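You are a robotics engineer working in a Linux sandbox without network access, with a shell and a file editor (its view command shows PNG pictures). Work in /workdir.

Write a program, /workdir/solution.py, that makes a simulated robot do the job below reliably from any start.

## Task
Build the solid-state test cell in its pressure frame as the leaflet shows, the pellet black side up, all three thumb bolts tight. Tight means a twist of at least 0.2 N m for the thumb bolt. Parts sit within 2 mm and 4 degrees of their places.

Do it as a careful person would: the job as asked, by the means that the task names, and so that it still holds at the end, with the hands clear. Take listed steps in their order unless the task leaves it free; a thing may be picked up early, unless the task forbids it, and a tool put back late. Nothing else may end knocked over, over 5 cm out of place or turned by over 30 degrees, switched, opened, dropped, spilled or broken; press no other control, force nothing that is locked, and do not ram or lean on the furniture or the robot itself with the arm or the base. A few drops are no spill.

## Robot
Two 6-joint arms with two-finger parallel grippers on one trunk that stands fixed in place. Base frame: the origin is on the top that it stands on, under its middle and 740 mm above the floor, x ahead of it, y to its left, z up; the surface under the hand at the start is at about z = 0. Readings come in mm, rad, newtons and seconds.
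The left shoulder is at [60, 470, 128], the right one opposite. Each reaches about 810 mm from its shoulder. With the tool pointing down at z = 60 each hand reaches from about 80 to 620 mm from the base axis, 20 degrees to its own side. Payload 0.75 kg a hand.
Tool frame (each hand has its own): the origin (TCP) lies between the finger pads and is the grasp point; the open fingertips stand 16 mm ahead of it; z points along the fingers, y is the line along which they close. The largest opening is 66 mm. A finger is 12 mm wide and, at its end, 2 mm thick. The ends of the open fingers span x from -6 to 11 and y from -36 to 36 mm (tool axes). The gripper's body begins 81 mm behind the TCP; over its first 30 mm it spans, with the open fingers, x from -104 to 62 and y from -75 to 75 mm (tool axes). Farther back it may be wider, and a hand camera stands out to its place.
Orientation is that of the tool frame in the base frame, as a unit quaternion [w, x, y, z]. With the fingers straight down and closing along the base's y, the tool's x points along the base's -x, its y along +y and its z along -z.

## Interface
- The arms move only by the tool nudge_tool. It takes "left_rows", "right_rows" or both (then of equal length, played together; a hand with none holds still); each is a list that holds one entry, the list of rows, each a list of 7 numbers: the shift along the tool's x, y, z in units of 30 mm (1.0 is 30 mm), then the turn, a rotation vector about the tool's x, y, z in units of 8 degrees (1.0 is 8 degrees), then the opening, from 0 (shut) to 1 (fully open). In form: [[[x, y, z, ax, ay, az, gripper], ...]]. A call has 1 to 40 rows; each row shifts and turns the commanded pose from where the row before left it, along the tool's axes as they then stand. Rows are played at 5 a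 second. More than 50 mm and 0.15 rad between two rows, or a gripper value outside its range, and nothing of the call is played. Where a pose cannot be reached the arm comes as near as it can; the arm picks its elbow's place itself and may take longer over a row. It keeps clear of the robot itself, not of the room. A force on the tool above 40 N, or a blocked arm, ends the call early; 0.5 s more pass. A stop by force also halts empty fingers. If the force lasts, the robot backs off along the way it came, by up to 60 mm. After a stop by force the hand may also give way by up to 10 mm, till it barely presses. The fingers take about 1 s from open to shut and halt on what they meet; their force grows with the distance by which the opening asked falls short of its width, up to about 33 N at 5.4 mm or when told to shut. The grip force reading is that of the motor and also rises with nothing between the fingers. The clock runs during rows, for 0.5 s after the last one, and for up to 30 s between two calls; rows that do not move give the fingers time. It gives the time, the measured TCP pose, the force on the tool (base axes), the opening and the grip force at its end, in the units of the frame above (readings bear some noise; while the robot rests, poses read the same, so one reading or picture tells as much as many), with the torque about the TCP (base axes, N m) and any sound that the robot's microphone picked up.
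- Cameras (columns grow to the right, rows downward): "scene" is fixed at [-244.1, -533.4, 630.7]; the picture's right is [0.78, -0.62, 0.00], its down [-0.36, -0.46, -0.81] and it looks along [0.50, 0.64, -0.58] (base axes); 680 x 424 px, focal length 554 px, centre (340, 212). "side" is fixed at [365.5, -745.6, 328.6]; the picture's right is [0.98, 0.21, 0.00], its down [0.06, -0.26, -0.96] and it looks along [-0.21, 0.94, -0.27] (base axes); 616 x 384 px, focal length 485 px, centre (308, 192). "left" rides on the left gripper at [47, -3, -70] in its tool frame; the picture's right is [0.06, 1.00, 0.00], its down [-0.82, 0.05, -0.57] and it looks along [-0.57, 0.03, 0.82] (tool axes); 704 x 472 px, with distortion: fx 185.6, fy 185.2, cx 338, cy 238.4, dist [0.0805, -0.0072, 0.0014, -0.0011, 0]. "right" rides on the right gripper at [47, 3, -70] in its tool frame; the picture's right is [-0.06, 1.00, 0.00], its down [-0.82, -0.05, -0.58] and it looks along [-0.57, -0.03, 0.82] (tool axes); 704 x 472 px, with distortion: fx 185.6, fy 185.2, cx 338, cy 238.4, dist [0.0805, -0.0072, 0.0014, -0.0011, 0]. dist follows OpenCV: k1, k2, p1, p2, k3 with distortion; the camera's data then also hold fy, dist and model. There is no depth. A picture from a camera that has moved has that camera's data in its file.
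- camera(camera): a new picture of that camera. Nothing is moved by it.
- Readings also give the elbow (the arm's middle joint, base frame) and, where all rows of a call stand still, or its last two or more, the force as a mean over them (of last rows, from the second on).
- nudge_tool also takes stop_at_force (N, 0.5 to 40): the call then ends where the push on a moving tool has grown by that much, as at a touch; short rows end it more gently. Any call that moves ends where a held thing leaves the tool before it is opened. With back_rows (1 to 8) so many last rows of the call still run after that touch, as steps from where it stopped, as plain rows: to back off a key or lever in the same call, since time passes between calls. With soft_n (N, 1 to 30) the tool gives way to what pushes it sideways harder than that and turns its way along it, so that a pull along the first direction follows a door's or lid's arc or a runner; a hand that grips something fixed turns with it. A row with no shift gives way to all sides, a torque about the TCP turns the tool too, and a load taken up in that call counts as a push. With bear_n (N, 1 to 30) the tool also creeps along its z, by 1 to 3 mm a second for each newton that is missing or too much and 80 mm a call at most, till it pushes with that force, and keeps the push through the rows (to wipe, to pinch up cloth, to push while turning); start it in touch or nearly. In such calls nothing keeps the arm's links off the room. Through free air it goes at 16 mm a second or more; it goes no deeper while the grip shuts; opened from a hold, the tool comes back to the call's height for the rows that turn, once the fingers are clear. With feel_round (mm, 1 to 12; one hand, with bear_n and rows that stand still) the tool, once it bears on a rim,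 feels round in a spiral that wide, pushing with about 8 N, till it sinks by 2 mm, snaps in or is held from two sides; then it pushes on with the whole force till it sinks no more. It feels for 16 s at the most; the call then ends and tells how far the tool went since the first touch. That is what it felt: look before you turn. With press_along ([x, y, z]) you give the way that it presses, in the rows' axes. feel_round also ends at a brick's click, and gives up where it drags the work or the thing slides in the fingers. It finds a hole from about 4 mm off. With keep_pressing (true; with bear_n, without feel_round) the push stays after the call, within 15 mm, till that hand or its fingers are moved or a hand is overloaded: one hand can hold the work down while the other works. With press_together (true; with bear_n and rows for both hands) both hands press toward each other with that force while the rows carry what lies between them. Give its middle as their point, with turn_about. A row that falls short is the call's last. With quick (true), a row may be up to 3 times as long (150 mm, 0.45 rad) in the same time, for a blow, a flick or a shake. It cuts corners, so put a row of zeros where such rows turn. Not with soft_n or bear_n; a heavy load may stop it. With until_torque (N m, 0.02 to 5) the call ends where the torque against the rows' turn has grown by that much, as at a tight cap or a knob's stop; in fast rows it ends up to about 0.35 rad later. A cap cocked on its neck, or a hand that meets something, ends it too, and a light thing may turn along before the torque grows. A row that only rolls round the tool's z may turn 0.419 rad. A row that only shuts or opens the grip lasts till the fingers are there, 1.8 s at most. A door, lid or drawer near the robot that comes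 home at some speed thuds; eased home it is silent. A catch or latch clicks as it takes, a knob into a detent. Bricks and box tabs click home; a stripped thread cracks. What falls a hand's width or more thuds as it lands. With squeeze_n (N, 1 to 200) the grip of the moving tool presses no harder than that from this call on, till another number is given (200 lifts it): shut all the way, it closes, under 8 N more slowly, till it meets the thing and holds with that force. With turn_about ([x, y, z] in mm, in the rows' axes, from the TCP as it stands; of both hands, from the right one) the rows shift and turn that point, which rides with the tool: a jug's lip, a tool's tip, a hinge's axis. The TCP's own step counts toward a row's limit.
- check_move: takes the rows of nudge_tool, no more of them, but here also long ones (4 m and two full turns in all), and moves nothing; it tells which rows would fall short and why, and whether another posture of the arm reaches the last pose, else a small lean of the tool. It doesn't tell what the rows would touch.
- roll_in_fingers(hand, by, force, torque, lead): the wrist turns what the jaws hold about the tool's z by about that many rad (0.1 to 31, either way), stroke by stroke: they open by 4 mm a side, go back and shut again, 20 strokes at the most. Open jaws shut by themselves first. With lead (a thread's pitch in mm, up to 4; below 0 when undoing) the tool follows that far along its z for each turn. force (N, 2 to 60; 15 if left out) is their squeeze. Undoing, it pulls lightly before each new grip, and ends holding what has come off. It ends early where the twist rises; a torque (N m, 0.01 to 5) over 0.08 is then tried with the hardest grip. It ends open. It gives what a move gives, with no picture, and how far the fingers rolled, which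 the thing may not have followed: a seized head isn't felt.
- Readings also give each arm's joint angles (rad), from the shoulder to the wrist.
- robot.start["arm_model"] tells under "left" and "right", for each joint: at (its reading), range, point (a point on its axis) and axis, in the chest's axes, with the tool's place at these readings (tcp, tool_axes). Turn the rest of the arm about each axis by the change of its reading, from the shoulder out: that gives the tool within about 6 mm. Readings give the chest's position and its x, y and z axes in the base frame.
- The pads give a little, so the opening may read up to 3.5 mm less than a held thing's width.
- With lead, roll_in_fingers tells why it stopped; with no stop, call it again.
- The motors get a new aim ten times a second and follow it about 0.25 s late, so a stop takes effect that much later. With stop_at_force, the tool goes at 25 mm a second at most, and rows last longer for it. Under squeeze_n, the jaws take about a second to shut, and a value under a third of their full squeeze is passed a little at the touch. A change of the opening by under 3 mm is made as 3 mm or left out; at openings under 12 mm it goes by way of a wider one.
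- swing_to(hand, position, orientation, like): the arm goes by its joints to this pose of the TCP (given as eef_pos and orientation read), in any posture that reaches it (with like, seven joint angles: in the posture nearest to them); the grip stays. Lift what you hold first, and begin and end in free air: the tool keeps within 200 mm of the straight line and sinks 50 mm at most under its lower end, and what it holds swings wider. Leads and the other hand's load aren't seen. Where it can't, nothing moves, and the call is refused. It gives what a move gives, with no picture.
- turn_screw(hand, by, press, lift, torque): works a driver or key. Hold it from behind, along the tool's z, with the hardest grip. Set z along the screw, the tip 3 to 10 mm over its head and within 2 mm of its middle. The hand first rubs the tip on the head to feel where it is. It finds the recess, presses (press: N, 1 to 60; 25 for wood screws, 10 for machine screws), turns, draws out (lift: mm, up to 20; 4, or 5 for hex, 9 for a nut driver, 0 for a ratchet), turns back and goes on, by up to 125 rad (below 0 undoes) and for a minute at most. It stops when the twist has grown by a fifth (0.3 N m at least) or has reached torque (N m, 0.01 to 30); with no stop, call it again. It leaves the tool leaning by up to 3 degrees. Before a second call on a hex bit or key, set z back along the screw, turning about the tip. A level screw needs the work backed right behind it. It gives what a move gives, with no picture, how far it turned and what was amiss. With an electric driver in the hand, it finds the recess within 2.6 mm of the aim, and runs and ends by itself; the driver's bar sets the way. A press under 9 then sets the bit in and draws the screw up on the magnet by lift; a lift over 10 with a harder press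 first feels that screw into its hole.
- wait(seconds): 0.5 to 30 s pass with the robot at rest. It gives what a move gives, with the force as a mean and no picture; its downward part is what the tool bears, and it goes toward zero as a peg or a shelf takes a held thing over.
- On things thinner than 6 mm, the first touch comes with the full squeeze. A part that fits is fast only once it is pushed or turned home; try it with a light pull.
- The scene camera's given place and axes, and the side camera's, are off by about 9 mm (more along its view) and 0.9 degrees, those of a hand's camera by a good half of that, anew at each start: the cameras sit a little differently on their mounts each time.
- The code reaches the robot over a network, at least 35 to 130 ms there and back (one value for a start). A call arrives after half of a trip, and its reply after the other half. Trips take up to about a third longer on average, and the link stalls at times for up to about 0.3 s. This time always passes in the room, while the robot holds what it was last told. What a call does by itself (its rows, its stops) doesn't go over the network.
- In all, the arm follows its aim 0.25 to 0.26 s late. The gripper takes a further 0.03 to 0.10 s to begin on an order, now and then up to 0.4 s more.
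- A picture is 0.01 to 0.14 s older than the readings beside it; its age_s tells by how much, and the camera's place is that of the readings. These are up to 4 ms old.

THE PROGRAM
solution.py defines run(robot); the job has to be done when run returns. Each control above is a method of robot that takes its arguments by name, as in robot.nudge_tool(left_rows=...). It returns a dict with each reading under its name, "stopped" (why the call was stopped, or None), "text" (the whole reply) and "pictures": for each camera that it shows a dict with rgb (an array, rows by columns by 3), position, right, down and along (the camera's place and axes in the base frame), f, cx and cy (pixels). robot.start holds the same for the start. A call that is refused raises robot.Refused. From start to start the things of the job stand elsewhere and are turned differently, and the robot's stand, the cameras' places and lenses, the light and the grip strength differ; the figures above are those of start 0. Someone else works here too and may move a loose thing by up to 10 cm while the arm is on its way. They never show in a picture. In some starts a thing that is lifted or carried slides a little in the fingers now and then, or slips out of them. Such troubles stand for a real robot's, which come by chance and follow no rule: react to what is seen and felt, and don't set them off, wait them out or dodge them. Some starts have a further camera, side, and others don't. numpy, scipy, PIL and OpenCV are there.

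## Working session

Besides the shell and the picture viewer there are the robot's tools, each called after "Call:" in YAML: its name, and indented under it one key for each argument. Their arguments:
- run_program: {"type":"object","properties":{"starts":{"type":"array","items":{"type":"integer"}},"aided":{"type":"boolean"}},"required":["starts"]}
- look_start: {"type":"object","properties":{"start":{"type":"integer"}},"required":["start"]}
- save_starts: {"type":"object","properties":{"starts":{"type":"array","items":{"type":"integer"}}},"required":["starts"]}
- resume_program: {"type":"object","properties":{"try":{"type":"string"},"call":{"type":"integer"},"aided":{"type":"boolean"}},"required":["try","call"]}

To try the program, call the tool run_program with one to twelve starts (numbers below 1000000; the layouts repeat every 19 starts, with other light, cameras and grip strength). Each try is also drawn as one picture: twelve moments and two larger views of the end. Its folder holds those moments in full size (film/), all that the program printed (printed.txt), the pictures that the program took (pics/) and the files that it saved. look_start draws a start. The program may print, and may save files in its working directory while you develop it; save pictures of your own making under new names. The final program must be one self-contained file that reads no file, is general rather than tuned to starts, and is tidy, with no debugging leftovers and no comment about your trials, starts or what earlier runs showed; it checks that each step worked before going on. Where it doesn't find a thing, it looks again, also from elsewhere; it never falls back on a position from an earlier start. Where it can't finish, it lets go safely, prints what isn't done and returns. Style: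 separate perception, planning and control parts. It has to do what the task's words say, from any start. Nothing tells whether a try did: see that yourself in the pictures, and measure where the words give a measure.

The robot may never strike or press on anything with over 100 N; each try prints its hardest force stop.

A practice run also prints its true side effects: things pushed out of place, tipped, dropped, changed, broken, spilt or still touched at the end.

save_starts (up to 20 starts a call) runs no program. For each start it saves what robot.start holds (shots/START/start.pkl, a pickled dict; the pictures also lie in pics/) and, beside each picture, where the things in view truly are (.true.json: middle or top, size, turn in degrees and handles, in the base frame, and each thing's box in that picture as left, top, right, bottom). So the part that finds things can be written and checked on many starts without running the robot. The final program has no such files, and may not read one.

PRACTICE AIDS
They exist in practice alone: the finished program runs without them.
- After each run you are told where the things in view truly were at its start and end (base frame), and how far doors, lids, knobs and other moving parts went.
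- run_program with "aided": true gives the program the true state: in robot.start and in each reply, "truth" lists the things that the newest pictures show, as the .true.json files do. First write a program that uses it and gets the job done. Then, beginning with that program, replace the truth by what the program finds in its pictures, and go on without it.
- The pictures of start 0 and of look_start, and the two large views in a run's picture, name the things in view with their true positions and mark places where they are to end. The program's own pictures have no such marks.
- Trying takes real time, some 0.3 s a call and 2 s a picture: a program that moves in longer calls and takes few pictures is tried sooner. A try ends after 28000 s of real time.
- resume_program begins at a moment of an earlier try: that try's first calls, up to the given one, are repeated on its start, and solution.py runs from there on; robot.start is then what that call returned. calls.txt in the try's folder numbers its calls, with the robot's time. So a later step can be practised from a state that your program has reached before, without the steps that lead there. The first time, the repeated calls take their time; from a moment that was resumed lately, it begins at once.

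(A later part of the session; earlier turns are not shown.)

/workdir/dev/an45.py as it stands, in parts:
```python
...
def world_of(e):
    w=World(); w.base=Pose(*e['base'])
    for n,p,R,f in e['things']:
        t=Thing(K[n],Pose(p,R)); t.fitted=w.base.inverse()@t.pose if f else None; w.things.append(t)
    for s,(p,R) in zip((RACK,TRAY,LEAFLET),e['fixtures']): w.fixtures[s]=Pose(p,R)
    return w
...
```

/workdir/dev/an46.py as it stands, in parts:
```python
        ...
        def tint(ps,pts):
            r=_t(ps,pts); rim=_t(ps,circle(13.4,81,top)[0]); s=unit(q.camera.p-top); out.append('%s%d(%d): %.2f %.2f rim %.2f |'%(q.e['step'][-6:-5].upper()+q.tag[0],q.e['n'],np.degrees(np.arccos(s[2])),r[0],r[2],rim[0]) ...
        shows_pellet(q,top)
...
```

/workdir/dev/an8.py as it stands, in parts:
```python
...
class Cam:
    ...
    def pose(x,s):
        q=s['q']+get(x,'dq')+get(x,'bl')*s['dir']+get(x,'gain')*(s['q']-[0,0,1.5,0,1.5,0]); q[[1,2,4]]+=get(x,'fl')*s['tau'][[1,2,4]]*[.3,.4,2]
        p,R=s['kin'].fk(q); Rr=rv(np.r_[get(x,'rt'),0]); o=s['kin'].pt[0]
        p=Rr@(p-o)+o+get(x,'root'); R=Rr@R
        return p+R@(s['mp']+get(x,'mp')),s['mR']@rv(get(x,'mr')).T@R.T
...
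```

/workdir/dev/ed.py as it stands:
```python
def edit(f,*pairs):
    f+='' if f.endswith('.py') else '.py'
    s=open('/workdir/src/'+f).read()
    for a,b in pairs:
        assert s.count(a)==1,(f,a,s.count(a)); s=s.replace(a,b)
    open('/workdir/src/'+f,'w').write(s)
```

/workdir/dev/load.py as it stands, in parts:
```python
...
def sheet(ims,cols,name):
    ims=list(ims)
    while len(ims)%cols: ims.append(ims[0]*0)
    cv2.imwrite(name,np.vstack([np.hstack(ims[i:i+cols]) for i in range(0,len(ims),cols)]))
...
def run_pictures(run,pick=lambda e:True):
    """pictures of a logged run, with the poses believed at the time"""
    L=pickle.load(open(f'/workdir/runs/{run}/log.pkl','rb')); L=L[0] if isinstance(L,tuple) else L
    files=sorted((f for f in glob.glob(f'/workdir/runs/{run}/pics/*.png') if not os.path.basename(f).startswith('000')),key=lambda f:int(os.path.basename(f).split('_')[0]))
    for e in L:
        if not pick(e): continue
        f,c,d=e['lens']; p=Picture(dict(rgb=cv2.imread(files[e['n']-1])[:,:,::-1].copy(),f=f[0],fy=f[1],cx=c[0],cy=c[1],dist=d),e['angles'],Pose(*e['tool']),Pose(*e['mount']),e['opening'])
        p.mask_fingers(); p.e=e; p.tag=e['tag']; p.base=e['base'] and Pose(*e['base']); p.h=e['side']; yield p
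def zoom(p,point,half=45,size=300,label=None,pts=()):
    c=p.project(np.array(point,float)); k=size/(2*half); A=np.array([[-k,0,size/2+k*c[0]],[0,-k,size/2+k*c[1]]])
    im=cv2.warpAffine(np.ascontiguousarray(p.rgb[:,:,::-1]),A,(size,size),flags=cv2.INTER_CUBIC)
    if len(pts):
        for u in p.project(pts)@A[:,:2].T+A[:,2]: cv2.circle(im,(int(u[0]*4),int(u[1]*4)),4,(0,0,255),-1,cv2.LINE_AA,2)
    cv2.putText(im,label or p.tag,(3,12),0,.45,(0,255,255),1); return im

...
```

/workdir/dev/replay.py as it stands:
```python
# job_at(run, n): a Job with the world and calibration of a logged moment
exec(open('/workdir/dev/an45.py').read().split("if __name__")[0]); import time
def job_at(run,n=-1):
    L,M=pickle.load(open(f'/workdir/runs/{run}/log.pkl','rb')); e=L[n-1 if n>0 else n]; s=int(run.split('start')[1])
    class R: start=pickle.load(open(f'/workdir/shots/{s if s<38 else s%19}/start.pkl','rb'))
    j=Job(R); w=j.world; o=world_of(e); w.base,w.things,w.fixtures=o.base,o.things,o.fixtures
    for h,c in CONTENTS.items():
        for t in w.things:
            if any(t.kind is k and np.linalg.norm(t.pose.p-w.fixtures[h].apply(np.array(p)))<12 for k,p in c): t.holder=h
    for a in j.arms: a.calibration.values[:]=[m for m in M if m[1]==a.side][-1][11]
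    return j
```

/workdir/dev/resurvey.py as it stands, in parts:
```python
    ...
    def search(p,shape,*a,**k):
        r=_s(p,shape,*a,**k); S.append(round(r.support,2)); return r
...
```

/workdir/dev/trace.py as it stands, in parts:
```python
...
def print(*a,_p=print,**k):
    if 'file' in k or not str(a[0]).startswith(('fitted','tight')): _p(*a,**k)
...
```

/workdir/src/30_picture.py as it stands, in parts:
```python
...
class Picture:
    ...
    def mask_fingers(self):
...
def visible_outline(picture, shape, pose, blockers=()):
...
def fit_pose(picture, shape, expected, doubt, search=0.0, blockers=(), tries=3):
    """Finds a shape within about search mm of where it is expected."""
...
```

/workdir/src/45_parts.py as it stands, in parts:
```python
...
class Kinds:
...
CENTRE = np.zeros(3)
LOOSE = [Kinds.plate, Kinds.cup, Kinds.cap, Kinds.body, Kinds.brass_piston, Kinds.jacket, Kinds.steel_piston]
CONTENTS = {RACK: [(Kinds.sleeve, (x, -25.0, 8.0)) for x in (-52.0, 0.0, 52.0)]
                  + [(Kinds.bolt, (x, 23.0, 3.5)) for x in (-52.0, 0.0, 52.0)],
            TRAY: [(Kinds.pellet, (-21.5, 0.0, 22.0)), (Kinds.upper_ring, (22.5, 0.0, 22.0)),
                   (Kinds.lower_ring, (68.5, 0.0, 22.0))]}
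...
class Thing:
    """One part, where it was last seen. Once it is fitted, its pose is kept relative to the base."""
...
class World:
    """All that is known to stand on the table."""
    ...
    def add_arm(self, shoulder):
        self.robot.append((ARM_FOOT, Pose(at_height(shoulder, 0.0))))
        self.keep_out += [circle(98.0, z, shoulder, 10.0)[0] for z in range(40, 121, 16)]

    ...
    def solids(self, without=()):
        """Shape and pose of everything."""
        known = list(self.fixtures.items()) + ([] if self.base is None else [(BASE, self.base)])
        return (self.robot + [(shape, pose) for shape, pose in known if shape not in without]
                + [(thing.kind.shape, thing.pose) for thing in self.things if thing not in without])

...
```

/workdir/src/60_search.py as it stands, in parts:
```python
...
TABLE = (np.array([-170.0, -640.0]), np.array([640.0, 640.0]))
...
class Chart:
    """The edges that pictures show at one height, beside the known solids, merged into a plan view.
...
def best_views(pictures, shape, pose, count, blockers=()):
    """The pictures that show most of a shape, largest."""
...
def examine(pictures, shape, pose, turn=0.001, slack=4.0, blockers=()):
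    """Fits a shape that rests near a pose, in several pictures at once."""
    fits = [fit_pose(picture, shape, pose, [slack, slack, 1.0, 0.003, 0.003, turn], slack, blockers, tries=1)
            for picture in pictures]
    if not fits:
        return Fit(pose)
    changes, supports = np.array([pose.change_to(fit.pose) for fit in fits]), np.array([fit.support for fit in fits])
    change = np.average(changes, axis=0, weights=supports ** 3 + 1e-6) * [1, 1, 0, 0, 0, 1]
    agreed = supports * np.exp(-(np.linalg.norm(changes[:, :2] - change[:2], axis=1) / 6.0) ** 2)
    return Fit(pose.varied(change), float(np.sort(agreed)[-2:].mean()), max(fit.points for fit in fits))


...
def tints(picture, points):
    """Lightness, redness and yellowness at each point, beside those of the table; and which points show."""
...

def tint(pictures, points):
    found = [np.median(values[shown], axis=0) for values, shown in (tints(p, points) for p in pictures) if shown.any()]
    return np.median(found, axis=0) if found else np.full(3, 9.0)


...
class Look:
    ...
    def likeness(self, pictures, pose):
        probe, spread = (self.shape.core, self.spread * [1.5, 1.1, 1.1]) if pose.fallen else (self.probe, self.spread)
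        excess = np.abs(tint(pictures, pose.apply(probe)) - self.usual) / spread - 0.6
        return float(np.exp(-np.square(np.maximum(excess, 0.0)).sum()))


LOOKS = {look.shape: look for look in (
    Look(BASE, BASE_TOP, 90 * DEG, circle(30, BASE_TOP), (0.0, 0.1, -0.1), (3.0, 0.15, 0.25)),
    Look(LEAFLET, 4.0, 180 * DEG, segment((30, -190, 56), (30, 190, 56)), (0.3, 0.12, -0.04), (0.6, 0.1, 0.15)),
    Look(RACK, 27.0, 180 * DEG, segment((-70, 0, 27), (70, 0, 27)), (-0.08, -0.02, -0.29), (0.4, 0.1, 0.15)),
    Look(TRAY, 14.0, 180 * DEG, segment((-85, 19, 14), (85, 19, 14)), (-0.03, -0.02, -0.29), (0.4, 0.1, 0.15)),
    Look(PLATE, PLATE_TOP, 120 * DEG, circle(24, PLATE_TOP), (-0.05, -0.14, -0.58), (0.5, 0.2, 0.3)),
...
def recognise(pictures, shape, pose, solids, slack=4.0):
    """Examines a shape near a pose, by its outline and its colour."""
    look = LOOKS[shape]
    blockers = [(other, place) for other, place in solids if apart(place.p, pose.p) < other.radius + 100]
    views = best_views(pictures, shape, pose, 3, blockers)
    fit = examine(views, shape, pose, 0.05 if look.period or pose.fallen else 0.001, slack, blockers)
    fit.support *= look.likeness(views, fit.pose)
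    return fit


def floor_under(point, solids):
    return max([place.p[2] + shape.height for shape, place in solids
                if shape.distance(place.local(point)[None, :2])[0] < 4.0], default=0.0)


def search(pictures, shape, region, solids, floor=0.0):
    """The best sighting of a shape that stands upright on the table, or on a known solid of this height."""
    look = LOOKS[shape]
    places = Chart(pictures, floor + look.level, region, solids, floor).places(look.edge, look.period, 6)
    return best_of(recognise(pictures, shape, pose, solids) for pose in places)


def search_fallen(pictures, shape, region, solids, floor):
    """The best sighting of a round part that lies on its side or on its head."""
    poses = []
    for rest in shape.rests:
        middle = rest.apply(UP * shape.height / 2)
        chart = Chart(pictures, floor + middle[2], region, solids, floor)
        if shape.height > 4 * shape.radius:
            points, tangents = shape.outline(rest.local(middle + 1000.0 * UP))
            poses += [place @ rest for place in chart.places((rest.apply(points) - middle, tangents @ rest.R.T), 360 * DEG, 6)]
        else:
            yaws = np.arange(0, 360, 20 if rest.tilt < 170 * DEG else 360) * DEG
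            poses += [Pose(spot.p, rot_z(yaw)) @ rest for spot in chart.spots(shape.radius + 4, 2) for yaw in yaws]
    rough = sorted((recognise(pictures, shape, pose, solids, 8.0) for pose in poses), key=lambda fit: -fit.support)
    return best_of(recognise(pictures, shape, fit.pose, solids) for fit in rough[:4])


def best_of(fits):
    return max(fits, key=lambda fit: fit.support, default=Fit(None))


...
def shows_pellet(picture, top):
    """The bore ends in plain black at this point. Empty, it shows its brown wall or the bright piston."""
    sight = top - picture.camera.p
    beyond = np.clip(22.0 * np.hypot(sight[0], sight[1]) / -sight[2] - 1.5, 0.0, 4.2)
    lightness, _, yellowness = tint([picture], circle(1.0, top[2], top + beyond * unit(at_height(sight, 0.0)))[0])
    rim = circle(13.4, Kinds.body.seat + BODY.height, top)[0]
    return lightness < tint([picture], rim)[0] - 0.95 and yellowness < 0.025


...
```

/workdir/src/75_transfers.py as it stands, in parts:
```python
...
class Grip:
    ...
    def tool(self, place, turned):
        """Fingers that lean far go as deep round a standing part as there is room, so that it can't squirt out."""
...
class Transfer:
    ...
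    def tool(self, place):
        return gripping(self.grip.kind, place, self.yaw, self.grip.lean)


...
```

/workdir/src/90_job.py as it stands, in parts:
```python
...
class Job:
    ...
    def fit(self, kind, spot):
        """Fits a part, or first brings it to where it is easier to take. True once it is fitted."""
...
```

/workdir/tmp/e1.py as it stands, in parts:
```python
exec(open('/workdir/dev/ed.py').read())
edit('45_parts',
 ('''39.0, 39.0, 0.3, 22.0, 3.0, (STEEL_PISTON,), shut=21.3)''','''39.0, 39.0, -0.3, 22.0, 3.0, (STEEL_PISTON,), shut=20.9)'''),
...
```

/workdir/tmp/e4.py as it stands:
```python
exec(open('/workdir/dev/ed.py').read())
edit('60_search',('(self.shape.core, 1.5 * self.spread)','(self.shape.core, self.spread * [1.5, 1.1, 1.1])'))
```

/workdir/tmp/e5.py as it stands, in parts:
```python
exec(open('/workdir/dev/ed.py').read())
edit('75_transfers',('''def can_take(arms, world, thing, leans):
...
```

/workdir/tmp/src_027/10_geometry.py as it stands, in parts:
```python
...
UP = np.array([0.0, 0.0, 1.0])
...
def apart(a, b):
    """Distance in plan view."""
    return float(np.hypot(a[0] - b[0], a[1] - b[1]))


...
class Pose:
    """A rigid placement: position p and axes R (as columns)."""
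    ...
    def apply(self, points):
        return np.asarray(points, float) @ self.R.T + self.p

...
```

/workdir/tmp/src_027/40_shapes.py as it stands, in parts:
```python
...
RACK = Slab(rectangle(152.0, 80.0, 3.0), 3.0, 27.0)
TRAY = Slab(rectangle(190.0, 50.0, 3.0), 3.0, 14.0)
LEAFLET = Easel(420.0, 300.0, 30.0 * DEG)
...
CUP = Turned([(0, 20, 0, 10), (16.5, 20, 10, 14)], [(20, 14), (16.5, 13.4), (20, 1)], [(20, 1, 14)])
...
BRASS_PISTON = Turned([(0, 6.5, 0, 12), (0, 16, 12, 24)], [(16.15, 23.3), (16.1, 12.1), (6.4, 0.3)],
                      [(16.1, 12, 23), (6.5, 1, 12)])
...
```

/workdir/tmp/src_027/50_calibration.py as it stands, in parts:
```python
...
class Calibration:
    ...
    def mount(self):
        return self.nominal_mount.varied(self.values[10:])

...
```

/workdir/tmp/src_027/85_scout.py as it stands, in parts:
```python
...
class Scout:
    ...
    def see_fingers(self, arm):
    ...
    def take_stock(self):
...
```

View /workdir/tmp/z.png

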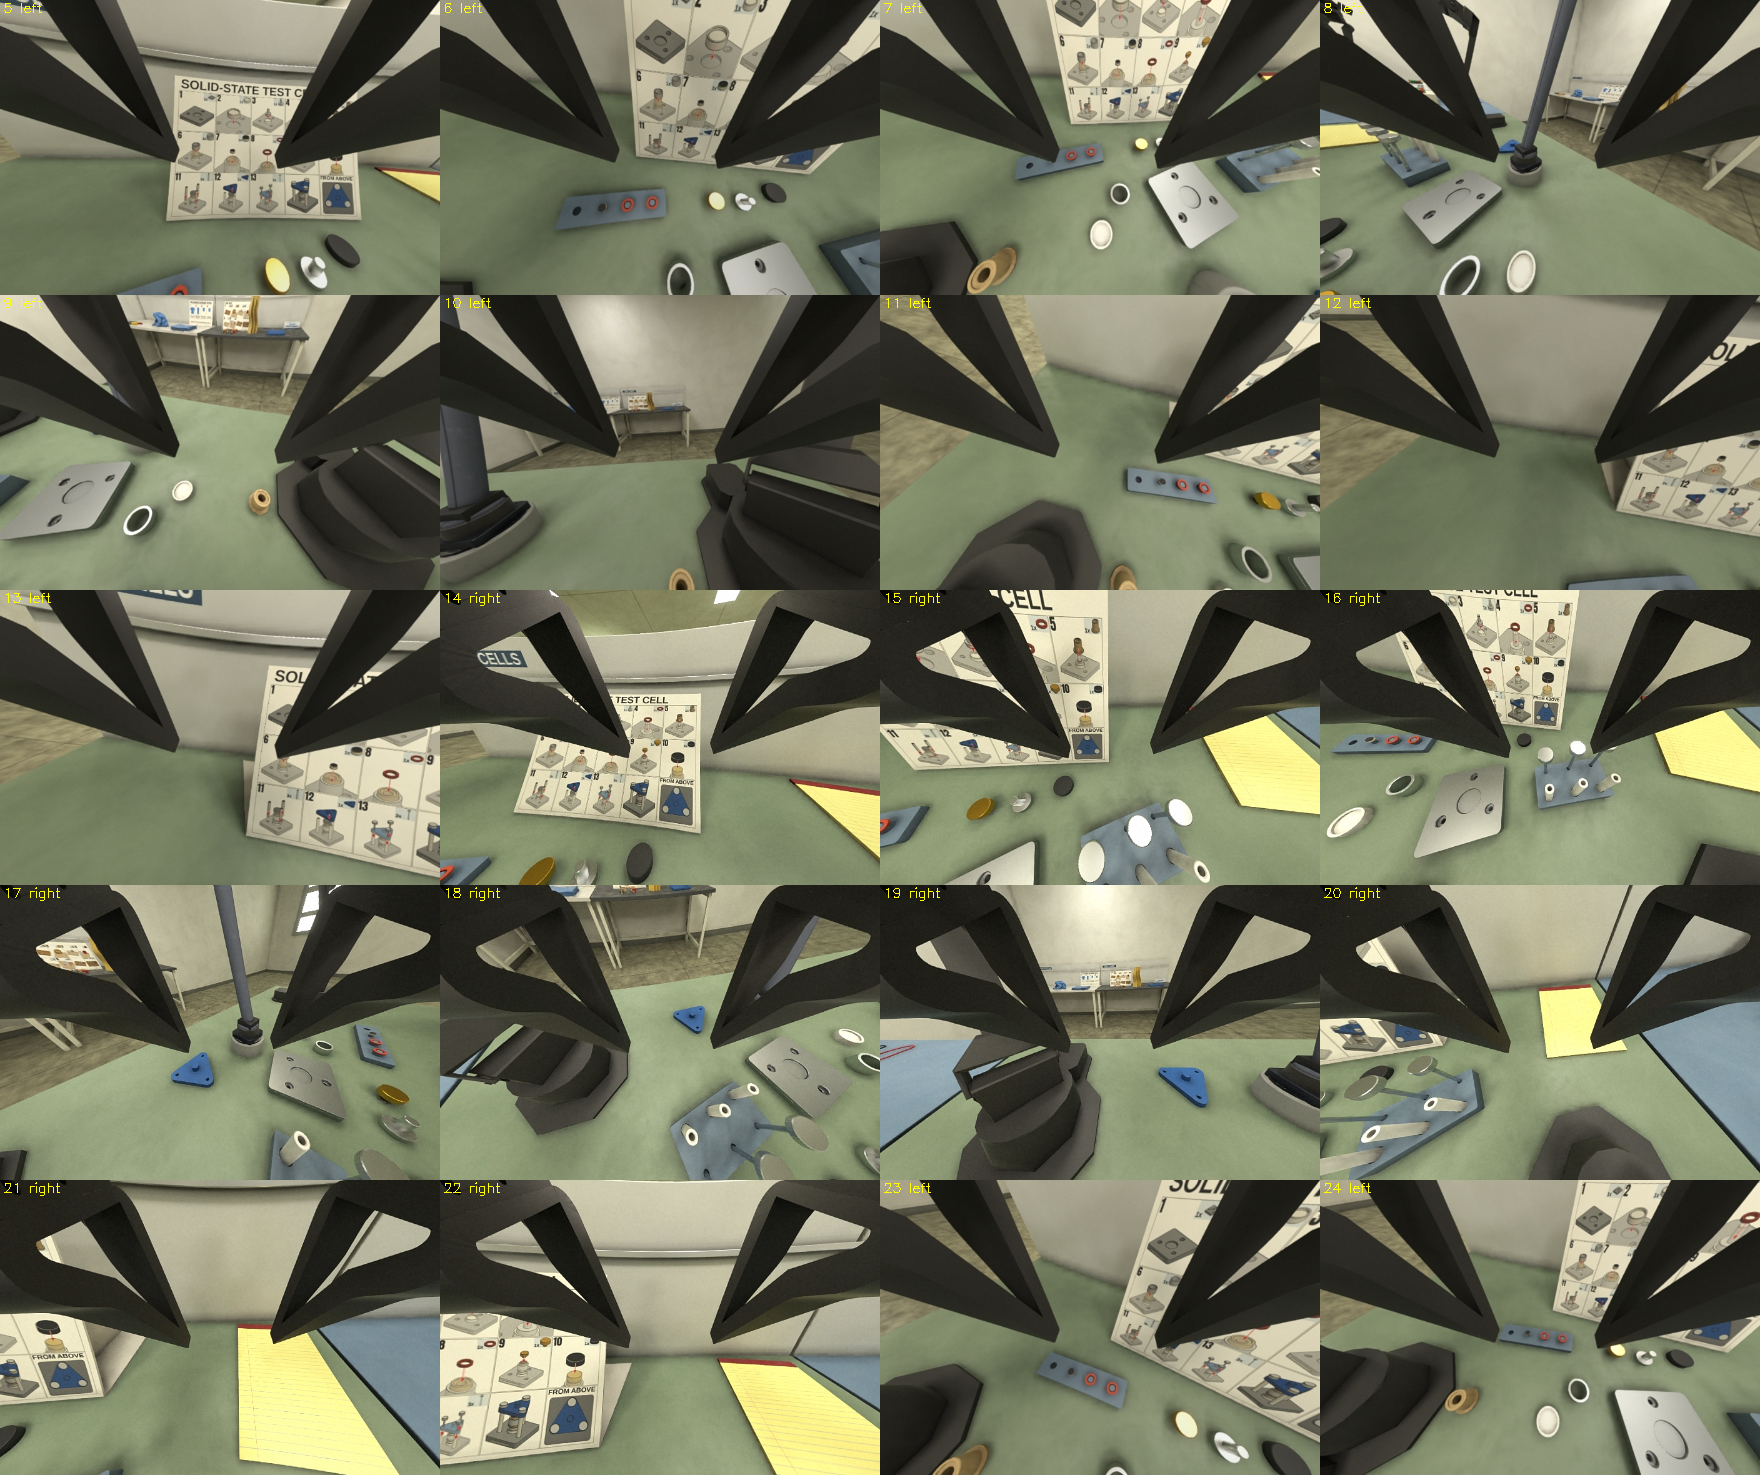

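```bash
cd /workdir; cat > dev/surveys.py <<'EOF'
# stores the calibrated first-round survey pictures of logged runs, for tests of the search
exec(open('/workdir/dev/replay.py').read())
def first_round(run):
    L=pickle.load(open(f'/workdir/runs/{run}/log.pkl','rb'))[0]; n=[e['n'] for e in L if e['tag'].startswith('sight')][0]
    old=world_of(L[n-1]); s=int(run.split('start')[1]); P=list(run_pictures(run,lambda e:e['base'] is None))
    f=f'/workdir/tmp/sv_{run}.pkl'
    if not os.path.exists(f):
        class R: start=pickle.load(open(f'/workdir/shots/{s if s<38 else s%19}/start.pkl','rb'))
        j=Job(R); Q=P[:]
        for a in j.arms:
            a.calibration.nominal_mount=[p for p in P if p.h==a.side][0].mount
            def look(a=a):
                p=Q.pop(0); p.tool,p.mount=a.calibration.tool(p.angles),a.calibration.mount; p.mask_fingers(); return p
            a.look=look; a.set_fingers=lambda o:None
        for a in j.arms: j.scout.see_fingers(a)
        for a in j.arms:
            while Q and Q[0].h==a.side: j.scout.taken.append((a.calibration,a.look()))
        keep=LOOSE[:]; LOOSE[:]=[]; j.scout.take_stock(); LOOSE[:]=keep; w=j.world
        pickle.dump(([(p.e['n'],p.tool.p,p.tool.R,p.mount.p,p.mount.R) for p in j.scout.pictures],(w.base.p,w.base.R),[(v.p,v.R) for v in w.fixtures.values()]),open(f,'wb'))
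    D,b,fx=pickle.load(open(f,'rb')); out=[]
    for n,tp,tR,mp,mR in D:
        p=P[n-1]; p.tool,p.mount=Pose(tp,tR),Pose(mp,mR); p.mask_fingers(); out.append(p)
    w=World(); w.base=Pose(*b)
    for y in (470,-470): w.add_arm(np.array([60.,y,128.]))
    for sh,v in zip((RACK,TRAY,LEAFLET),fx): w.fixtures[sh]=Pose(*v)
    for h,c in CONTENTS.items(): w.things+=[Thing(k,w.fixtures[h]@Pose(pl),h) for k,pl in c]
    true={t.kind.name:t.pose for t in old.things}
    if run=='027_start93': true['brass piston']=Pose([281,56,0])
    return out,w,true
RUNS=sorted(r.split('/')[-2] for r in glob.glob('/workdir/runs/02[57]_start*/log.pkl'))
EOF
cat > tmp/b6.py <<'EOF'
exec(open('/workdir/dev/surveys.py').read())
for run in RUNS[int(sys.argv[1])::2]:
    P,w,true=first_round(run)
    for k in LOOSE:
        look=LOOKS[k.shape]; solids=w.solids(); pose=true[k.name]
        blockers = [(other, place) for other, place in solids if apart(place.p, pose.p) < other.radius + 100]
        views=best_views(P,k.shape,pose,3,blockers); fit=examine(views,k.shape,pose,.05 if look.period else .001,4.,blockers)
        print(k.name[-10:].replace(' ','_'),run[-2:],'%.2f %.2f'%(fit.support,look.likeness(views,fit.pose)),*[tint([p],fit.pose.apply(look.probe)) for p in views],flush=True)
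EOF
python3 tmp/b6.py 0 > tmp/o1.txt 2>&1 & python3 tmp/b6.py 1 > tmp/o2.txt 2>&1; wait; cat tmp/o1.txt tmp/o2.txt | awk '$3<0.66 || $4<0.9' | sort
```

```text
ass_piston 93 0.78 0.44 [ 0.67  0.08 -0.02] [0.54 0.08 0.13] [-0.6   0.33  1.08]
sure_plate 74 0.64 0.94 [-0.24 -0.28 -0.78] [-0.35 -0.31 -0.76] [-0.25 -0.36 -0.8 ]
sure_plate 80 0.77 0.83 [-0.24 -0.36 -0.8 ] [-0.64  0.02 -0.24] [-0.17 -0.34 -0.79]
sure_plate 81 0.64 1.00 [-0.24 -0.26 -0.68] [-0.22 -0.27 -0.7 ] [-0.14 -0.31 -0.74]
white_cup 70 0.64 1.00 [ 0.39  0.1  -0.13] [ 0.32  0.1  -0.12] [ 0.34  0.09 -0.11]
```

```bash
cd /workdir; cat > tmp/e6.py <<'EOF'
exec(open('/workdir/dev/ed.py').read())
edit('60_search',('''        probe, spread = (self.shape.core, self.spread * [1.5, 1.1, 1.1]) if pose.fallen else (self.probe, self.spread)
        excess = np.abs(tint(pictures, pose.apply(probe)) - self.usual) / spread - 0.6
        return float(np.exp(-np.square(np.maximum(excess, 0.0)).sum()))
''','''        """Counts the best picture: in others, glare may have washed out the colour."""
        probe, spread = (self.shape.core, self.spread * [1.5, 1.1, 1.1]) if pose.fallen else (self.probe, self.spread)
        excesses = [np.abs(tint(picture, pose.apply(probe)) - self.usual) / spread - 0.6 for picture in pictures]
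        return max((float(np.exp(-np.square(np.maximum(excess, 0.0)).sum())) for excess in excesses), default=0.0)
'''),
('''def tint(pictures, points):
    found = [np.median(values[shown], axis=0) for values, shown in (tints(p, points) for p in pictures) if shown.any()]
    return np.median(found, axis=0) if found else np.full(3, 9.0)
''','''def tint(picture, points):
    values, shown = tints(picture, points)
    return np.median(values[shown], axis=0) if shown.any() else np.full(3, 9.0)
'''),
('tint([picture], circle','tint(picture, circle'),('tint([picture], rim)','tint(picture, rim)'),
('''    views = best_views(pictures, shape, pose, 3, blockers)
    fit = examine(views, shape,''','''    views = best_views(pictures, shape, pose, 6 if shape is BRASS_PISTON else 3, blockers)
    fit = examine(views[:3], shape,'''),
('''def floor_under(''','''def recognise_best(pictures, shape, poses, solids):
    rough = sorted((recognise(pictures, shape, pose, solids, 7.0) for pose in poses), key=lambda fit: -fit.support)
    return best_of(recognise(pictures, shape, fit.pose, solids) for fit in rough[:3])


def floor_under('''),
('''    return best_of(recognise(pictures, shape, pose, solids) for pose in places)
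''','''    return recognise_best(pictures, shape, places, solids)
'''),
('''    rough = sorted((recognise(pictures, shape, pose, solids, 8.0) for pose in poses), key=lambda fit: -fit.support)
    return best_of(recognise(pictures, shape, fit.pose, solids) for fit in rough[:4])
''','''    return recognise_best(pictures, shape, poses, solids)
'''))
EOF
python3 tmp/e6.py; sed -i 's/tint(\[p\],/tint(p,/' dev/trace.py; grep -n "tint(" src/*.py dev/trace.py | cut -c1-140
cat > tmp/b6.py <<'EOF'
exec(open('/workdir/dev/surveys.py').read())
for run in RUNS[int(sys.argv[1])::2]:
    P,w,true=first_round(run); out=[]
    for k in LOOSE:
        look=LOOKS[k.shape]; solids=w.solids(); pose=true[k.name]
        places = Chart(P, look.level, TABLE, solids).places(look.edge, look.period, 6)
        near=[p for p in places if apart(p.p,pose.p)<15]; far=[p for p in places if apart(p.p,pose.p)>=15]
        a,b=recognise_best(P,k.shape,near,solids),recognise_best(P,k.shape,far,solids)
        who=b.pose and min(true,key=lambda n:apart(true[n].p,b.pose.p)); 
        out.append('%s %d:%.2f/%.2f%s'%(k.name.split()[-1][:3],places.index(near[0]) if near else -1,a.support,b.support,'('+(who.split()[-1][:3] if apart(true[who].p,b.pose.p)<15 else '?')+')' if b.support>.45 else ''))
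        if a.pose: w.things.append(Thing(k,a.pose))
    print(run[-2:],*out,flush=True)
EOF
python3 tmp/b6.py 0 > tmp/o1.txt 2>&1 & python3 tmp/b6.py 1 > tmp/o2.txt 2>&1; wait; cat tmp/o1.txt tmp/o2.txt
```

```text
src/60_search.py:117:def tint(picture, points):
src/60_search.py:145:        excesses = [np.abs(tint(picture, pose.apply(probe)) - self.usual) / spread - 0.6 for picture in pictures]
src/60_search.py:292:    lightness, _, yellowness = tint(picture, circle(1.0, top[2], top + beyond * unit(at_height(sight, 0.0)))[0])
src/60_search.py:294:    return lightness < tint(picture, rim)[0] - 0.95 and yellowness < 0.025
dev/trace.py:31:hook(G,'see_loose',lambda r,b,p,t,pl,w,s,hd:note('  loose',N(),r.pose.p-pl.p,r.support,r.points,tint(p,r.pose.apply(LOOKS[t.
57 pla 0:0.67/0.22 cup 1:0.96/0.36 cap 0:0.92/0.47(jac) bod 0:0.88/0.18 pis 0:0.92/0.16 jac 0:0.80/0.31 pis 0:0.88/0.22
59 pla 0:0.66/0.26 cup 0:0.94/0.01 cap 0:0.87/0.42 bod 0:0.83/0.21 pis 0:0.76/0.15 jac 0:0.75/0.26 pis 0:0.83/0.24
62 pla 0:0.72/0.04 cup 1:0.90/0.35 cap 0:0.89/0.36 bod 0:0.86/0.21 pis 0:0.90/0.13 jac 0:0.85/0.26 pis 0:0.89/0.22
68 pla 0:0.72/0.27 cup 0:0.79/0.30 cap 0:0.92/0.44 bod 1:0.80/0.29 pis 0:0.76/0.15 jac 0:0.86/0.26 pis 0:0.66/0.27
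70 pla 0:0.77/0.07 cup 0:0.48/0.44 cap 0:0.94/0.45(jac) bod 0:0.72/0.17 pis 1:0.69/0.16 jac 0:0.77/0.29 pis 0:0.86/0.26
74 pla 0:0.63/0.26 cup 2:0.88/0.30 cap 0:0.82/0.75(jac) bod 0:0.83/0.17 pis 1:0.75/0.20 jac 0:0.87/0.21 pis 0:0.82/0.23
76 pla 0:0.71/0.24 cup 1:0.95/0.37 cap 1:0.91/0.43 bod 0:0.85/0.18 pis 0:0.88/0.15 jac 0:0.86/0.31 pis 0:0.82/0.22
80 pla 0:0.64/0.22 cup 1:0.76/0.32 cap 0:0.95/0.71(jac) bod 1:0.82/0.17 pis 0:0.70/0.22 jac 0:0.86/0.27 pis 0:0.84/0.20
83 pla 0:0.70/0.05 cup 2:0.78/0.37 cap 0:0.94/0.39 bod 0:0.92/0.15 pis 0:0.93/0.25 jac 0:0.82/0.25 pis 0:0.86/0.25
86 pla 0:0.67/0.24 cup 1:0.82/0.39 cap 0:0.84/0.56(jac) bod 0:0.87/0.15 pis 1:0.81/0.22 jac 0:0.79/0.28 pis 0:0.83/0.22
88 pla 0:0.69/0.11 cup 1:0.73/0.35 cap 0:0.91/0.50(jac) bod 0:0.83/0.17 pis 0:0.66/0.17 jac 0:0.79/0.24 pis 0:0.90/0.16
91 pla 0:0.75/0.27 cup 1:0.69/0.40 cap 0:0.96/0.33 bod 0:0.90/0.12 pis 0:0.71/0.20 jac 0:0.83/0.31 pis 0:0.94/0.24
58 pla 0:0.72/0.27 cup 1:0.51/0.25 cap 0:0.91/0.50(jac) bod 1:0.81/0.11 pis 0:0.72/0.17 jac 0:0.90/0.24 pis 0:0.75/0.20
60 pla 0:0.74/0.27 cup 0:0.85/0.30 cap 0:0.91/0.33 bod 0:0.87/0.07 pis 0:0.80/0.15 jac 0:0.77/0.26 pis 0:0.73/0.18
64 pla 0:0.73/0.22 cup 1:0.88/0.44 cap 0:0.95/0.35 bod 0:0.87/0.13 pis 0:0.91/0.24 jac 0:0.84/0.18 pis 0:0.89/0.23
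69 pla 0:0.74/0.29 cup 2:0.68/0.35 cap 0:0.91/0.40 bod 0:0.85/0.21 pis 0:0.67/0.13 jac 0:0.78/0.14 pis 0:0.87/0.16
72 pla 0:0.78/0.25 cup 1:0.85/0.39 cap 0:0.95/0.55(jac) bod 0:0.88/0.20 pis 0:0.67/0.21 jac 0:0.83/0.28 pis 0:0.94/0.39
75 pla 0:0.79/0.31 cup 1:0.85/0.32 cap 0:0.92/0.43 bod 0:0.84/0.13 pis 0:0.97/0.21 jac 0:0.79/0.34 pis 0:0.83/0.26
77 pla 0:0.72/0.28 cup 2:0.69/0.07 cap 0:0.93/0.29 bod 0:0.78/0.25 pis 0:0.73/0.17 jac 0:0.85/0.22 pis 0:0.76/0.29
81 pla 0:0.64/0.04 cup 2:0.78/0.37 cap 0:0.92/0.33 bod 0:0.86/0.11 pis 0:0.91/0.13 jac 0:0.73/0.25 pis 0:0.81/0.26
85 pla 0:0.81/0.18 cup 0:0.72/0.35 cap 0:0.89/0.49(jac) bod 0:0.86/0.18 pis 0:0.81/0.17 jac 0:0.86/0.25 pis 0:0.87/0.22
87 pla 0:0.83/0.29 cup 0:0.79/0.32 cap 0:0.93/0.43 bod 1:0.82/0.25 pis 0:0.74/0.40 jac 0:0.89/0.27 pis 0:0.82/0.35
89 pla 0:0.74/0.07 cup 0:0.71/0.35 cap 0:0.91/0.63(jac) bod 2:0.71/0.22 pis 0:0.68/0.15 jac 0:0.81/0.27 pis 0:0.80/0.22
93 pla 0:0.70/0.28 cup 0:0.90/0.33 cap 0:0.89/0.74(jac) bod 0:0.84/0.17 pis 0:0.79/0.26 jac 0:0.89/0.19 pis 0:0.77/0.18
```

```bash
cd /workdir; cat > tmp/b7.py <<'EOF'
exec(open('/workdir/dev/surveys.py').read())
ims=[]
for run in ('025_start70','025_start58','025_start69','027_start77'):
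    P,w,true=first_round(run); k=Kinds.cup; solids=w.solids(); pose=true[k.name]
    V=best_views(P,CUP,pose,3,solids); f=search(P,CUP,TABLE,solids); print(run,f.support,f.pose.p,pose.p)
    for p in V:
        g=fit_pose(p,CUP,f.pose,[4,4,1,.003,.003,.001],4,solids,tries=1); h=fit_pose(p,CUP,f.pose,[4,4,1,.003,.003,.001],4,solids); print('  ',p.e['n'],p.h,g.support,g.pose.p,h.support,h.pose.p)
        ims.append(zoom(p,pose.p+UP*7,35,300,'%s %.2f'%(run,g.support),visible_outline(p,CUP,g.pose,solids)[0]))
sheet(ims,6,'/workdir/tmp/z.png')
EOF
python3 tmp/b7.py
```

```text
025_start70 0.48097406520283914 [177.2   88.44   0.  ] [178.19  83.54   0.  ]
   7 left 0.6105092681179185 [177.66  87.43   2.36] 0.6105092681179185 [177.66  87.43   2.36]
   8 left 0.4047133601959668 [175.73  89.38   0.6 ] 0.4047133601959668 [175.73  89.38   0.6 ]
   9 left 0.41857077289519123 [176.8   90.65   0.14] 0.6836994919291819 [177.34  87.43   1.13]
025_start58 0.5148928182537955 [186.18  58.62   0.  ] [188.09  56.69   0.  ]
   7 left 0.7056027933267572 [186.32  57.71   0.98] 0.7056027933267572 [186.32  57.71   0.98]
   8 left 0.7097478398952073 [185.71  57.66   1.3 ] 0.7099885912734807 [185.71  57.66   1.29]
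   9 left 0.4126071210987711 [186.18  61.51   0.05] 0.6767401927004698 [186.13  58.26   0.7 ]
025_start69 0.6808934780619972 [-19.91 104.44   0.  ] [-18.7  104.06   0.  ]
   8 left 0.6835654029592096 [-20.43 104.26   1.12] 0.6835654029592096 [-20.43 104.26   1.12]
   10 left 0.7174616064445295 [-19.46 104.6   -0.04] 0.7174616064445295 [-19.46 104.6   -0.04]
   17 right 0.5649150366268294 [-20.   104.35  -0.36] 0.5649150366268294 [-20.   104.35  -0.36]
027_start77 0.6875791088065677 [187.39  56.7    0.  ] [187.76  55.74   0.  ]
   7 left 0.6936362831934494 [187.45  56.75   1.33] 0.6936362831934494 [187.45  56.75   1.33]
   8 left 0.6961340992204185 [186.83  56.33   1.18] 0.6967675814414658 [186.83  56.34   1.18]
   16 right 0.6880559726029898 [187.52  56.12   0.7 ] 0.6897253792919995 [187.52  56.12   0.7 ]
```

View /workdir/tmp/z.png

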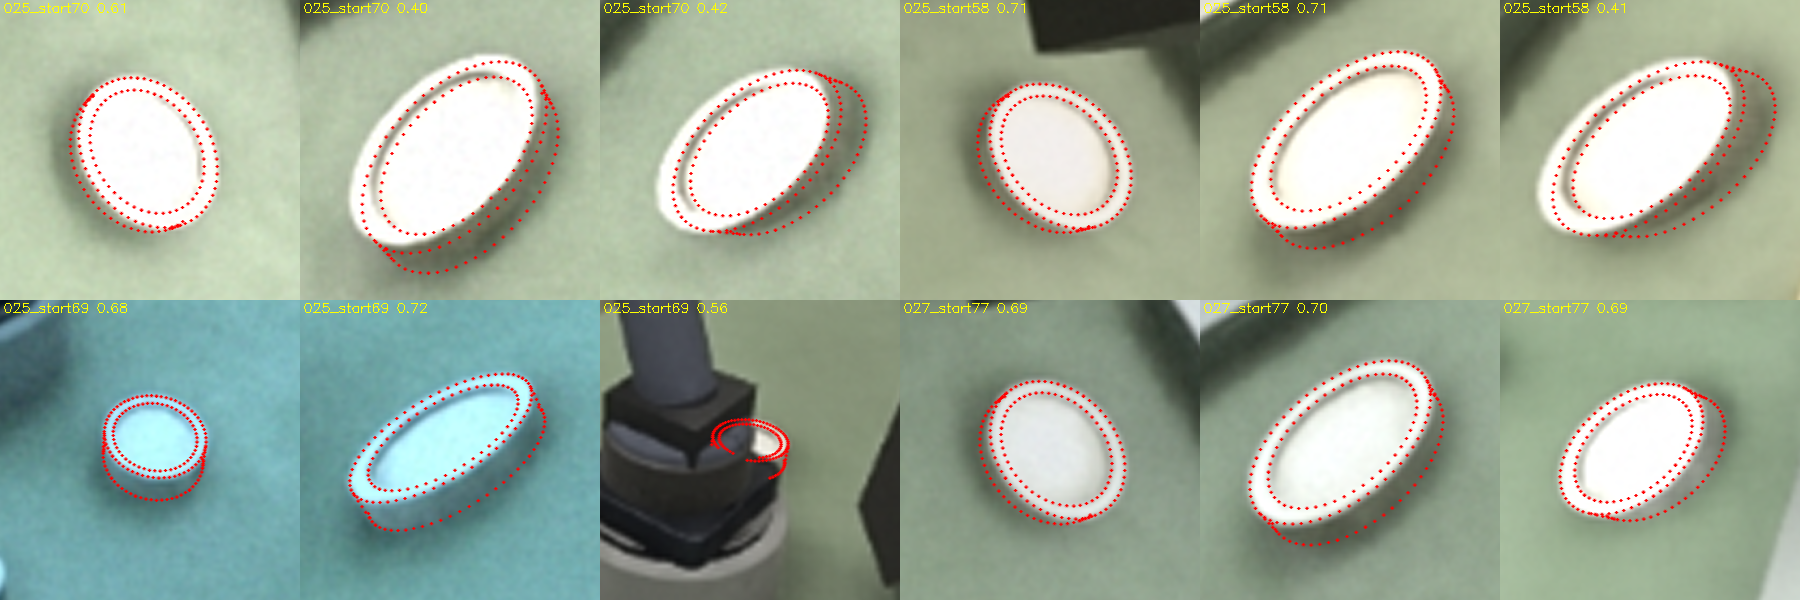

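```bash
cd /workdir; cat > tmp/e7.py <<'EOF'
exec(open('/workdir/dev/ed.py').read())
edit('60_search',('''        """Counts the best picture: in others, glare may have washed out the colour."""
''','''        """Of brass, the best picture counts: glare washes out its colour in some."""
'''),
('''        return max((float(np.exp(-np.square(np.maximum(excess, 0.0)).sum())) for excess in excesses), default=0.0)
''','''        likenesses = [np.exp(-np.square(np.maximum(excess, 0.0)).sum()) for excess in excesses] or [0.0]
        return float(max(likenesses) if self.shape is BRASS_PISTON else np.median(likenesses))
'''),
('slack, blockers, tries=1)\n            for picture in pictures]','slack, blockers, 1 if slack > 4 else 3)\n            for picture in pictures]'))
EOF
python3 tmp/e7.py; python3 tmp/b6.py 0 > tmp/o1.txt 2>&1 & python3 tmp/b6.py 1 > tmp/o2.txt 2>&1; wait; cat tmp/o1.txt tmp/o2.txt
```

```text
57 pla 0:0.67/0.05 cup 1:0.96/0.30 cap 0:0.92/0.40 bod 0:0.88/0.17 pis 0:0.92/0.16 jac 0:0.80/0.25 pis 0:0.88/0.23
59 pla 0:0.66/0.20 cup 0:0.94/0.00 cap 0:0.87/0.40 bod 0:0.83/0.17 pis 0:0.76/0.15 jac 0:0.75/0.28 pis 0:0.83/0.23
62 pla 0:0.72/0.04 cup 1:0.90/0.33 cap 0:0.89/0.30 bod 0:0.86/0.12 pis 0:0.90/0.13 jac 0:0.85/0.24 pis 0:0.89/0.22
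68 pla 0:0.72/0.25 cup 0:0.82/0.21 cap 0:0.92/0.38 bod 1:0.80/0.25 pis 0:0.77/0.15 jac 0:0.86/0.25 pis 0:0.66/0.26
70 pla 0:0.77/0.05 cup 0:0.64/0.44 cap 0:0.94/0.45(jac) bod 0:0.72/0.06 pis 1:0.72/0.16 jac 0:0.79/0.24 pis 0:0.87/0.20
74 pla 0:0.61/0.20 cup 2:0.88/0.33 cap 0:0.82/0.75(jac) bod 0:0.83/0.17 pis 1:0.77/0.20 jac 0:0.87/0.21 pis 0:0.81/0.24
76 pla 0:0.71/0.05 cup 1:0.95/0.31 cap 1:0.91/0.46(jac) bod 0:0.85/0.19 pis 0:0.88/0.15 jac 0:0.86/0.26 pis 0:0.82/0.14
80 pla 0:0.60/0.08 cup 1:0.76/0.36 cap 0:0.95/0.70(jac) bod 1:0.82/0.13 pis 0:0.71/0.23 jac 0:0.86/0.25 pis 0:0.84/0.19
83 pla 0:0.70/0.05 cup 2:0.78/0.36 cap 0:0.94/0.29 bod 0:0.92/0.08 pis 0:0.93/0.25 jac 0:0.82/0.25 pis 0:0.86/0.23
86 pla 0:0.68/0.26 cup 1:0.82/0.43 cap 0:0.84/0.49(jac) bod 0:0.87/0.15 pis 1:0.81/0.22 jac 0:0.79/0.14 pis 0:0.83/0.22
88 pla 0:0.69/0.05 cup 1:0.74/0.43 cap 0:0.91/0.34 bod 0:0.83/0.09 pis 0:0.69/0.17 jac 0:0.79/0.25 pis 0:0.90/0.17
91 pla 0:0.76/0.07 cup 1:0.71/0.40 cap 0:0.96/0.38 bod 0:0.90/0.10 pis 0:0.72/0.20 jac 0:0.83/0.22 pis 0:0.94/0.20
58 pla 0:0.72/0.10 cup 1:0.71/0.12 cap 0:0.91/0.42 bod 1:0.81/0.08 pis 0:0.74/0.17 jac 0:0.90/0.25 pis 0:0.75/0.22
60 pla 0:0.74/0.06 cup 0:0.85/0.29 cap 0:0.91/0.43 bod 0:0.88/0.06 pis 0:0.80/0.15 jac 0:0.77/0.24 pis 0:0.73/0.17
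64 pla 0:0.73/0.05 cup 1:0.88/0.44 cap 0:0.95/0.31 bod 0:0.87/0.09 pis 0:0.91/0.24 jac 0:0.84/0.23 pis 0:0.89/0.18
69 pla 0:0.74/0.06 cup 2:0.63/0.36 cap 0:0.91/0.36 bod 0:0.85/0.19 pis 0:0.68/0.13 jac 0:0.78/0.22 pis 0:0.87/0.16
72 pla 0:0.79/0.06 cup 1:0.86/0.39 cap 0:0.95/0.36 bod 0:0.88/0.14 pis 0:0.68/0.20 jac 0:0.83/0.20 pis 0:0.94/0.28
75 pla 0:0.79/0.11 cup 1:0.85/0.31 cap 0:0.92/0.35 bod 0:0.84/0.14 pis 0:0.97/0.27 jac 0:0.80/0.34 pis 0:0.83/0.25
77 pla 0:0.72/0.28 cup 2:0.69/0.04 cap 0:0.93/0.40 bod 0:0.78/0.06 pis 0:0.73/0.17 jac 0:0.85/0.21 pis 0:0.76/0.30
81 pla 0:0.64/0.04 cup 2:0.78/0.33 cap 0:0.92/0.34 bod 0:0.86/0.11 pis 0:0.91/0.13 jac 0:0.73/0.22 pis 0:0.82/0.26
85 pla 0:0.81/0.18 cup 0:0.73/0.37 cap 0:0.89/0.45 bod 0:0.86/0.14 pis 0:0.82/0.17 jac 0:0.86/0.25 pis 0:0.87/0.16
87 pla 0:0.83/0.27 cup 0:0.79/0.26 cap 0:0.93/0.33 bod 1:0.82/0.22 pis 0:0.74/0.42 jac 0:0.89/0.25 pis 0:0.83/0.35
89 pla 0:0.74/0.05 cup 0:0.71/0.35 cap 0:0.91/0.55(jac) bod 2:0.71/0.07 pis 0:0.69/0.16 jac 0:0.81/0.22 pis 0:0.80/0.22
93 pla 0:0.67/0.28 cup 0:0.90/0.26 cap 0:0.89/0.74(jac) bod 0:0.84/0.17 pis 0:0.79/0.26 jac 0:0.89/0.18 pis 0:0.76/0.28
```

```bash
cd /workdir; cat > tmp/e8.py <<'EOF'
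exec(open('/workdir/dev/ed.py').read())
edit('45_parts',('LOOSE = [Kinds.plate, Kinds.cup, Kinds.cap, Kinds.body, Kinds.brass_piston, Kinds.jacket, Kinds.steel_piston]','LOOSE = [Kinds.plate, Kinds.jacket, Kinds.cap, Kinds.cup, Kinds.body, Kinds.brass_piston, Kinds.steel_piston]'))
EOF
python3 tmp/e8.py; python3 tmp/b6.py 0 > tmp/o1.txt 2>&1 & python3 tmp/b6.py 1 > tmp/o2.txt 2>&1; wait; cat tmp/o1.txt tmp/o2.txt
```

```text
57 pla 0:0.67/0.05 jac 0:0.80/0.44 cap 1:0.92/0.34 cup 1:0.96/0.30 bod 0:0.88/0.17 pis 0:0.92/0.16 pis 0:0.88/0.23
59 pla 0:0.66/0.20 jac 1:0.75/0.48(cap) cap 1:0.87/0.39 cup 0:0.94/0.17 bod 0:0.83/0.17 pis 0:0.76/0.22 pis 0:0.83/0.23
62 pla 0:0.72/0.04 jac 1:0.85/0.46(cap) cap 1:0.89/0.29 cup 1:0.90/0.33 bod 0:0.86/0.12 pis 0:0.90/0.25 pis 0:0.89/0.22
68 pla 0:0.72/0.25 jac 0:0.86/0.38 cap 1:0.92/0.25 cup 0:0.82/0.21 bod 0:0.80/0.25 pis 0:0.77/0.18 pis 0:0.66/0.26
70 pla 0:0.77/0.05 jac 0:0.79/0.42 cap 1:0.94/0.36 cup 0:0.64/0.44 bod 0:0.72/0.06 pis 0:0.72/0.19 pis 0:0.87/0.20
74 pla 0:0.61/0.20 jac 0:0.87/0.37 cap 1:0.82/0.31 cup 1:0.88/0.33 bod 0:0.83/0.17 pis 0:0.77/0.19 pis 0:0.81/0.24
76 pla 0:0.71/0.05 jac 0:0.86/0.45(cap) cap 2:0.91/0.37 cup 1:0.95/0.31 bod 0:0.85/0.19 pis 0:0.88/0.15 pis 0:0.82/0.14
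80 pla 0:0.60/0.08 jac 0:0.86/0.37 cap 1:0.95/0.21 cup 0:0.76/0.36 bod 0:0.82/0.13 pis 0:0.71/0.23 pis 0:0.84/0.19
83 pla 0:0.70/0.05 jac 1:0.82/0.48(cap) cap 1:0.94/0.34 cup 1:0.78/0.36 bod 0:0.92/0.08 pis 0:0.93/0.25 pis 0:0.86/0.23
86 pla 0:0.68/0.26 jac 0:0.79/0.36 cap 1:0.84/0.28 cup 1:0.82/0.43 bod 0:0.87/0.15 pis 0:0.81/0.22 pis 0:0.83/0.22
88 pla 0:0.69/0.05 jac 0:0.79/0.42 cap 1:0.91/0.30 cup 1:0.74/0.43 bod 0:0.83/0.09 pis 0:0.69/0.15 pis 0:0.90/0.17
91 pla 0:0.76/0.07 jac 1:0.83/0.46(cap) cap 1:0.96/0.21 cup 1:0.71/0.40 bod 0:0.90/0.10 pis 0:0.72/0.20 pis 0:0.94/0.20
58 pla 0:0.72/0.10 jac 0:0.90/0.47(cap) cap 1:0.91/0.42 cup 0:0.71/0.26 bod 0:0.81/0.08 pis 0:0.74/0.16 pis 0:0.75/0.22
60 pla 0:0.74/0.06 jac 0:0.77/0.41 cap 1:0.91/0.29 cup 0:0.85/0.29 bod 0:0.88/0.05 pis 0:0.80/0.15 pis 0:0.73/0.17
64 pla 0:0.73/0.05 jac 1:0.84/0.51(cap) cap 1:0.95/0.31 cup 1:0.88/0.44 bod 0:0.87/0.09 pis 0:0.91/0.24 pis 0:0.89/0.18
69 pla 0:0.74/0.06 jac 0:0.78/0.39 cap 1:0.91/0.36 cup 1:0.63/0.36 bod 0:0.85/0.19 pis 0:0.68/0.12 pis 0:0.87/0.16
72 pla 0:0.79/0.06 jac 1:0.83/0.43 cap 1:0.95/0.19 cup 1:0.86/0.39 bod 0:0.88/0.14 pis 0:0.68/0.20 pis 0:0.94/0.28
75 pla 0:0.79/0.11 jac 1:0.80/0.43 cap 1:0.92/0.20 cup 1:0.85/0.31 bod 0:0.84/0.14 pis 0:0.97/0.27 pis 0:0.83/0.25
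77 pla 0:0.72/0.28 jac 0:0.85/0.47(cap) cap 1:0.93/0.30 cup 0:0.69/0.15 bod 0:0.78/0.06 pis 0:0.73/0.17 pis 0:0.76/0.30
81 pla 0:0.64/0.04 jac 1:0.73/0.48(cap) cap 1:0.92/0.30 cup 1:0.78/0.33 bod 0:0.86/0.11 pis 0:0.91/0.13 pis 0:0.82/0.26
85 pla 0:0.81/0.18 jac 0:0.86/0.43 cap 1:0.89/0.21 cup 0:0.73/0.37 bod 0:0.86/0.14 pis 0:0.82/0.17 pis 0:0.87/0.16
87 pla 0:0.83/0.27 jac 0:0.89/0.40 cap 1:0.93/0.27 cup 0:0.79/0.26 bod 0:0.82/0.22 pis 0:0.74/0.42 pis 0:0.83/0.35
89 pla 0:0.74/0.05 jac 0:0.81/0.44 cap 1:0.91/0.34 cup 0:0.71/0.35 bod 1:0.71/0.07 pis 0:0.69/0.17 pis 0:0.80/0.22
93 pla 0:0.67/0.28 jac 0:0.89/0.44 cap 1:0.89/0.26 cup 0:0.90/0.26 bod 0:0.84/0.17 pis 0:0.79/0.26 pis 0:0.76/0.28
```

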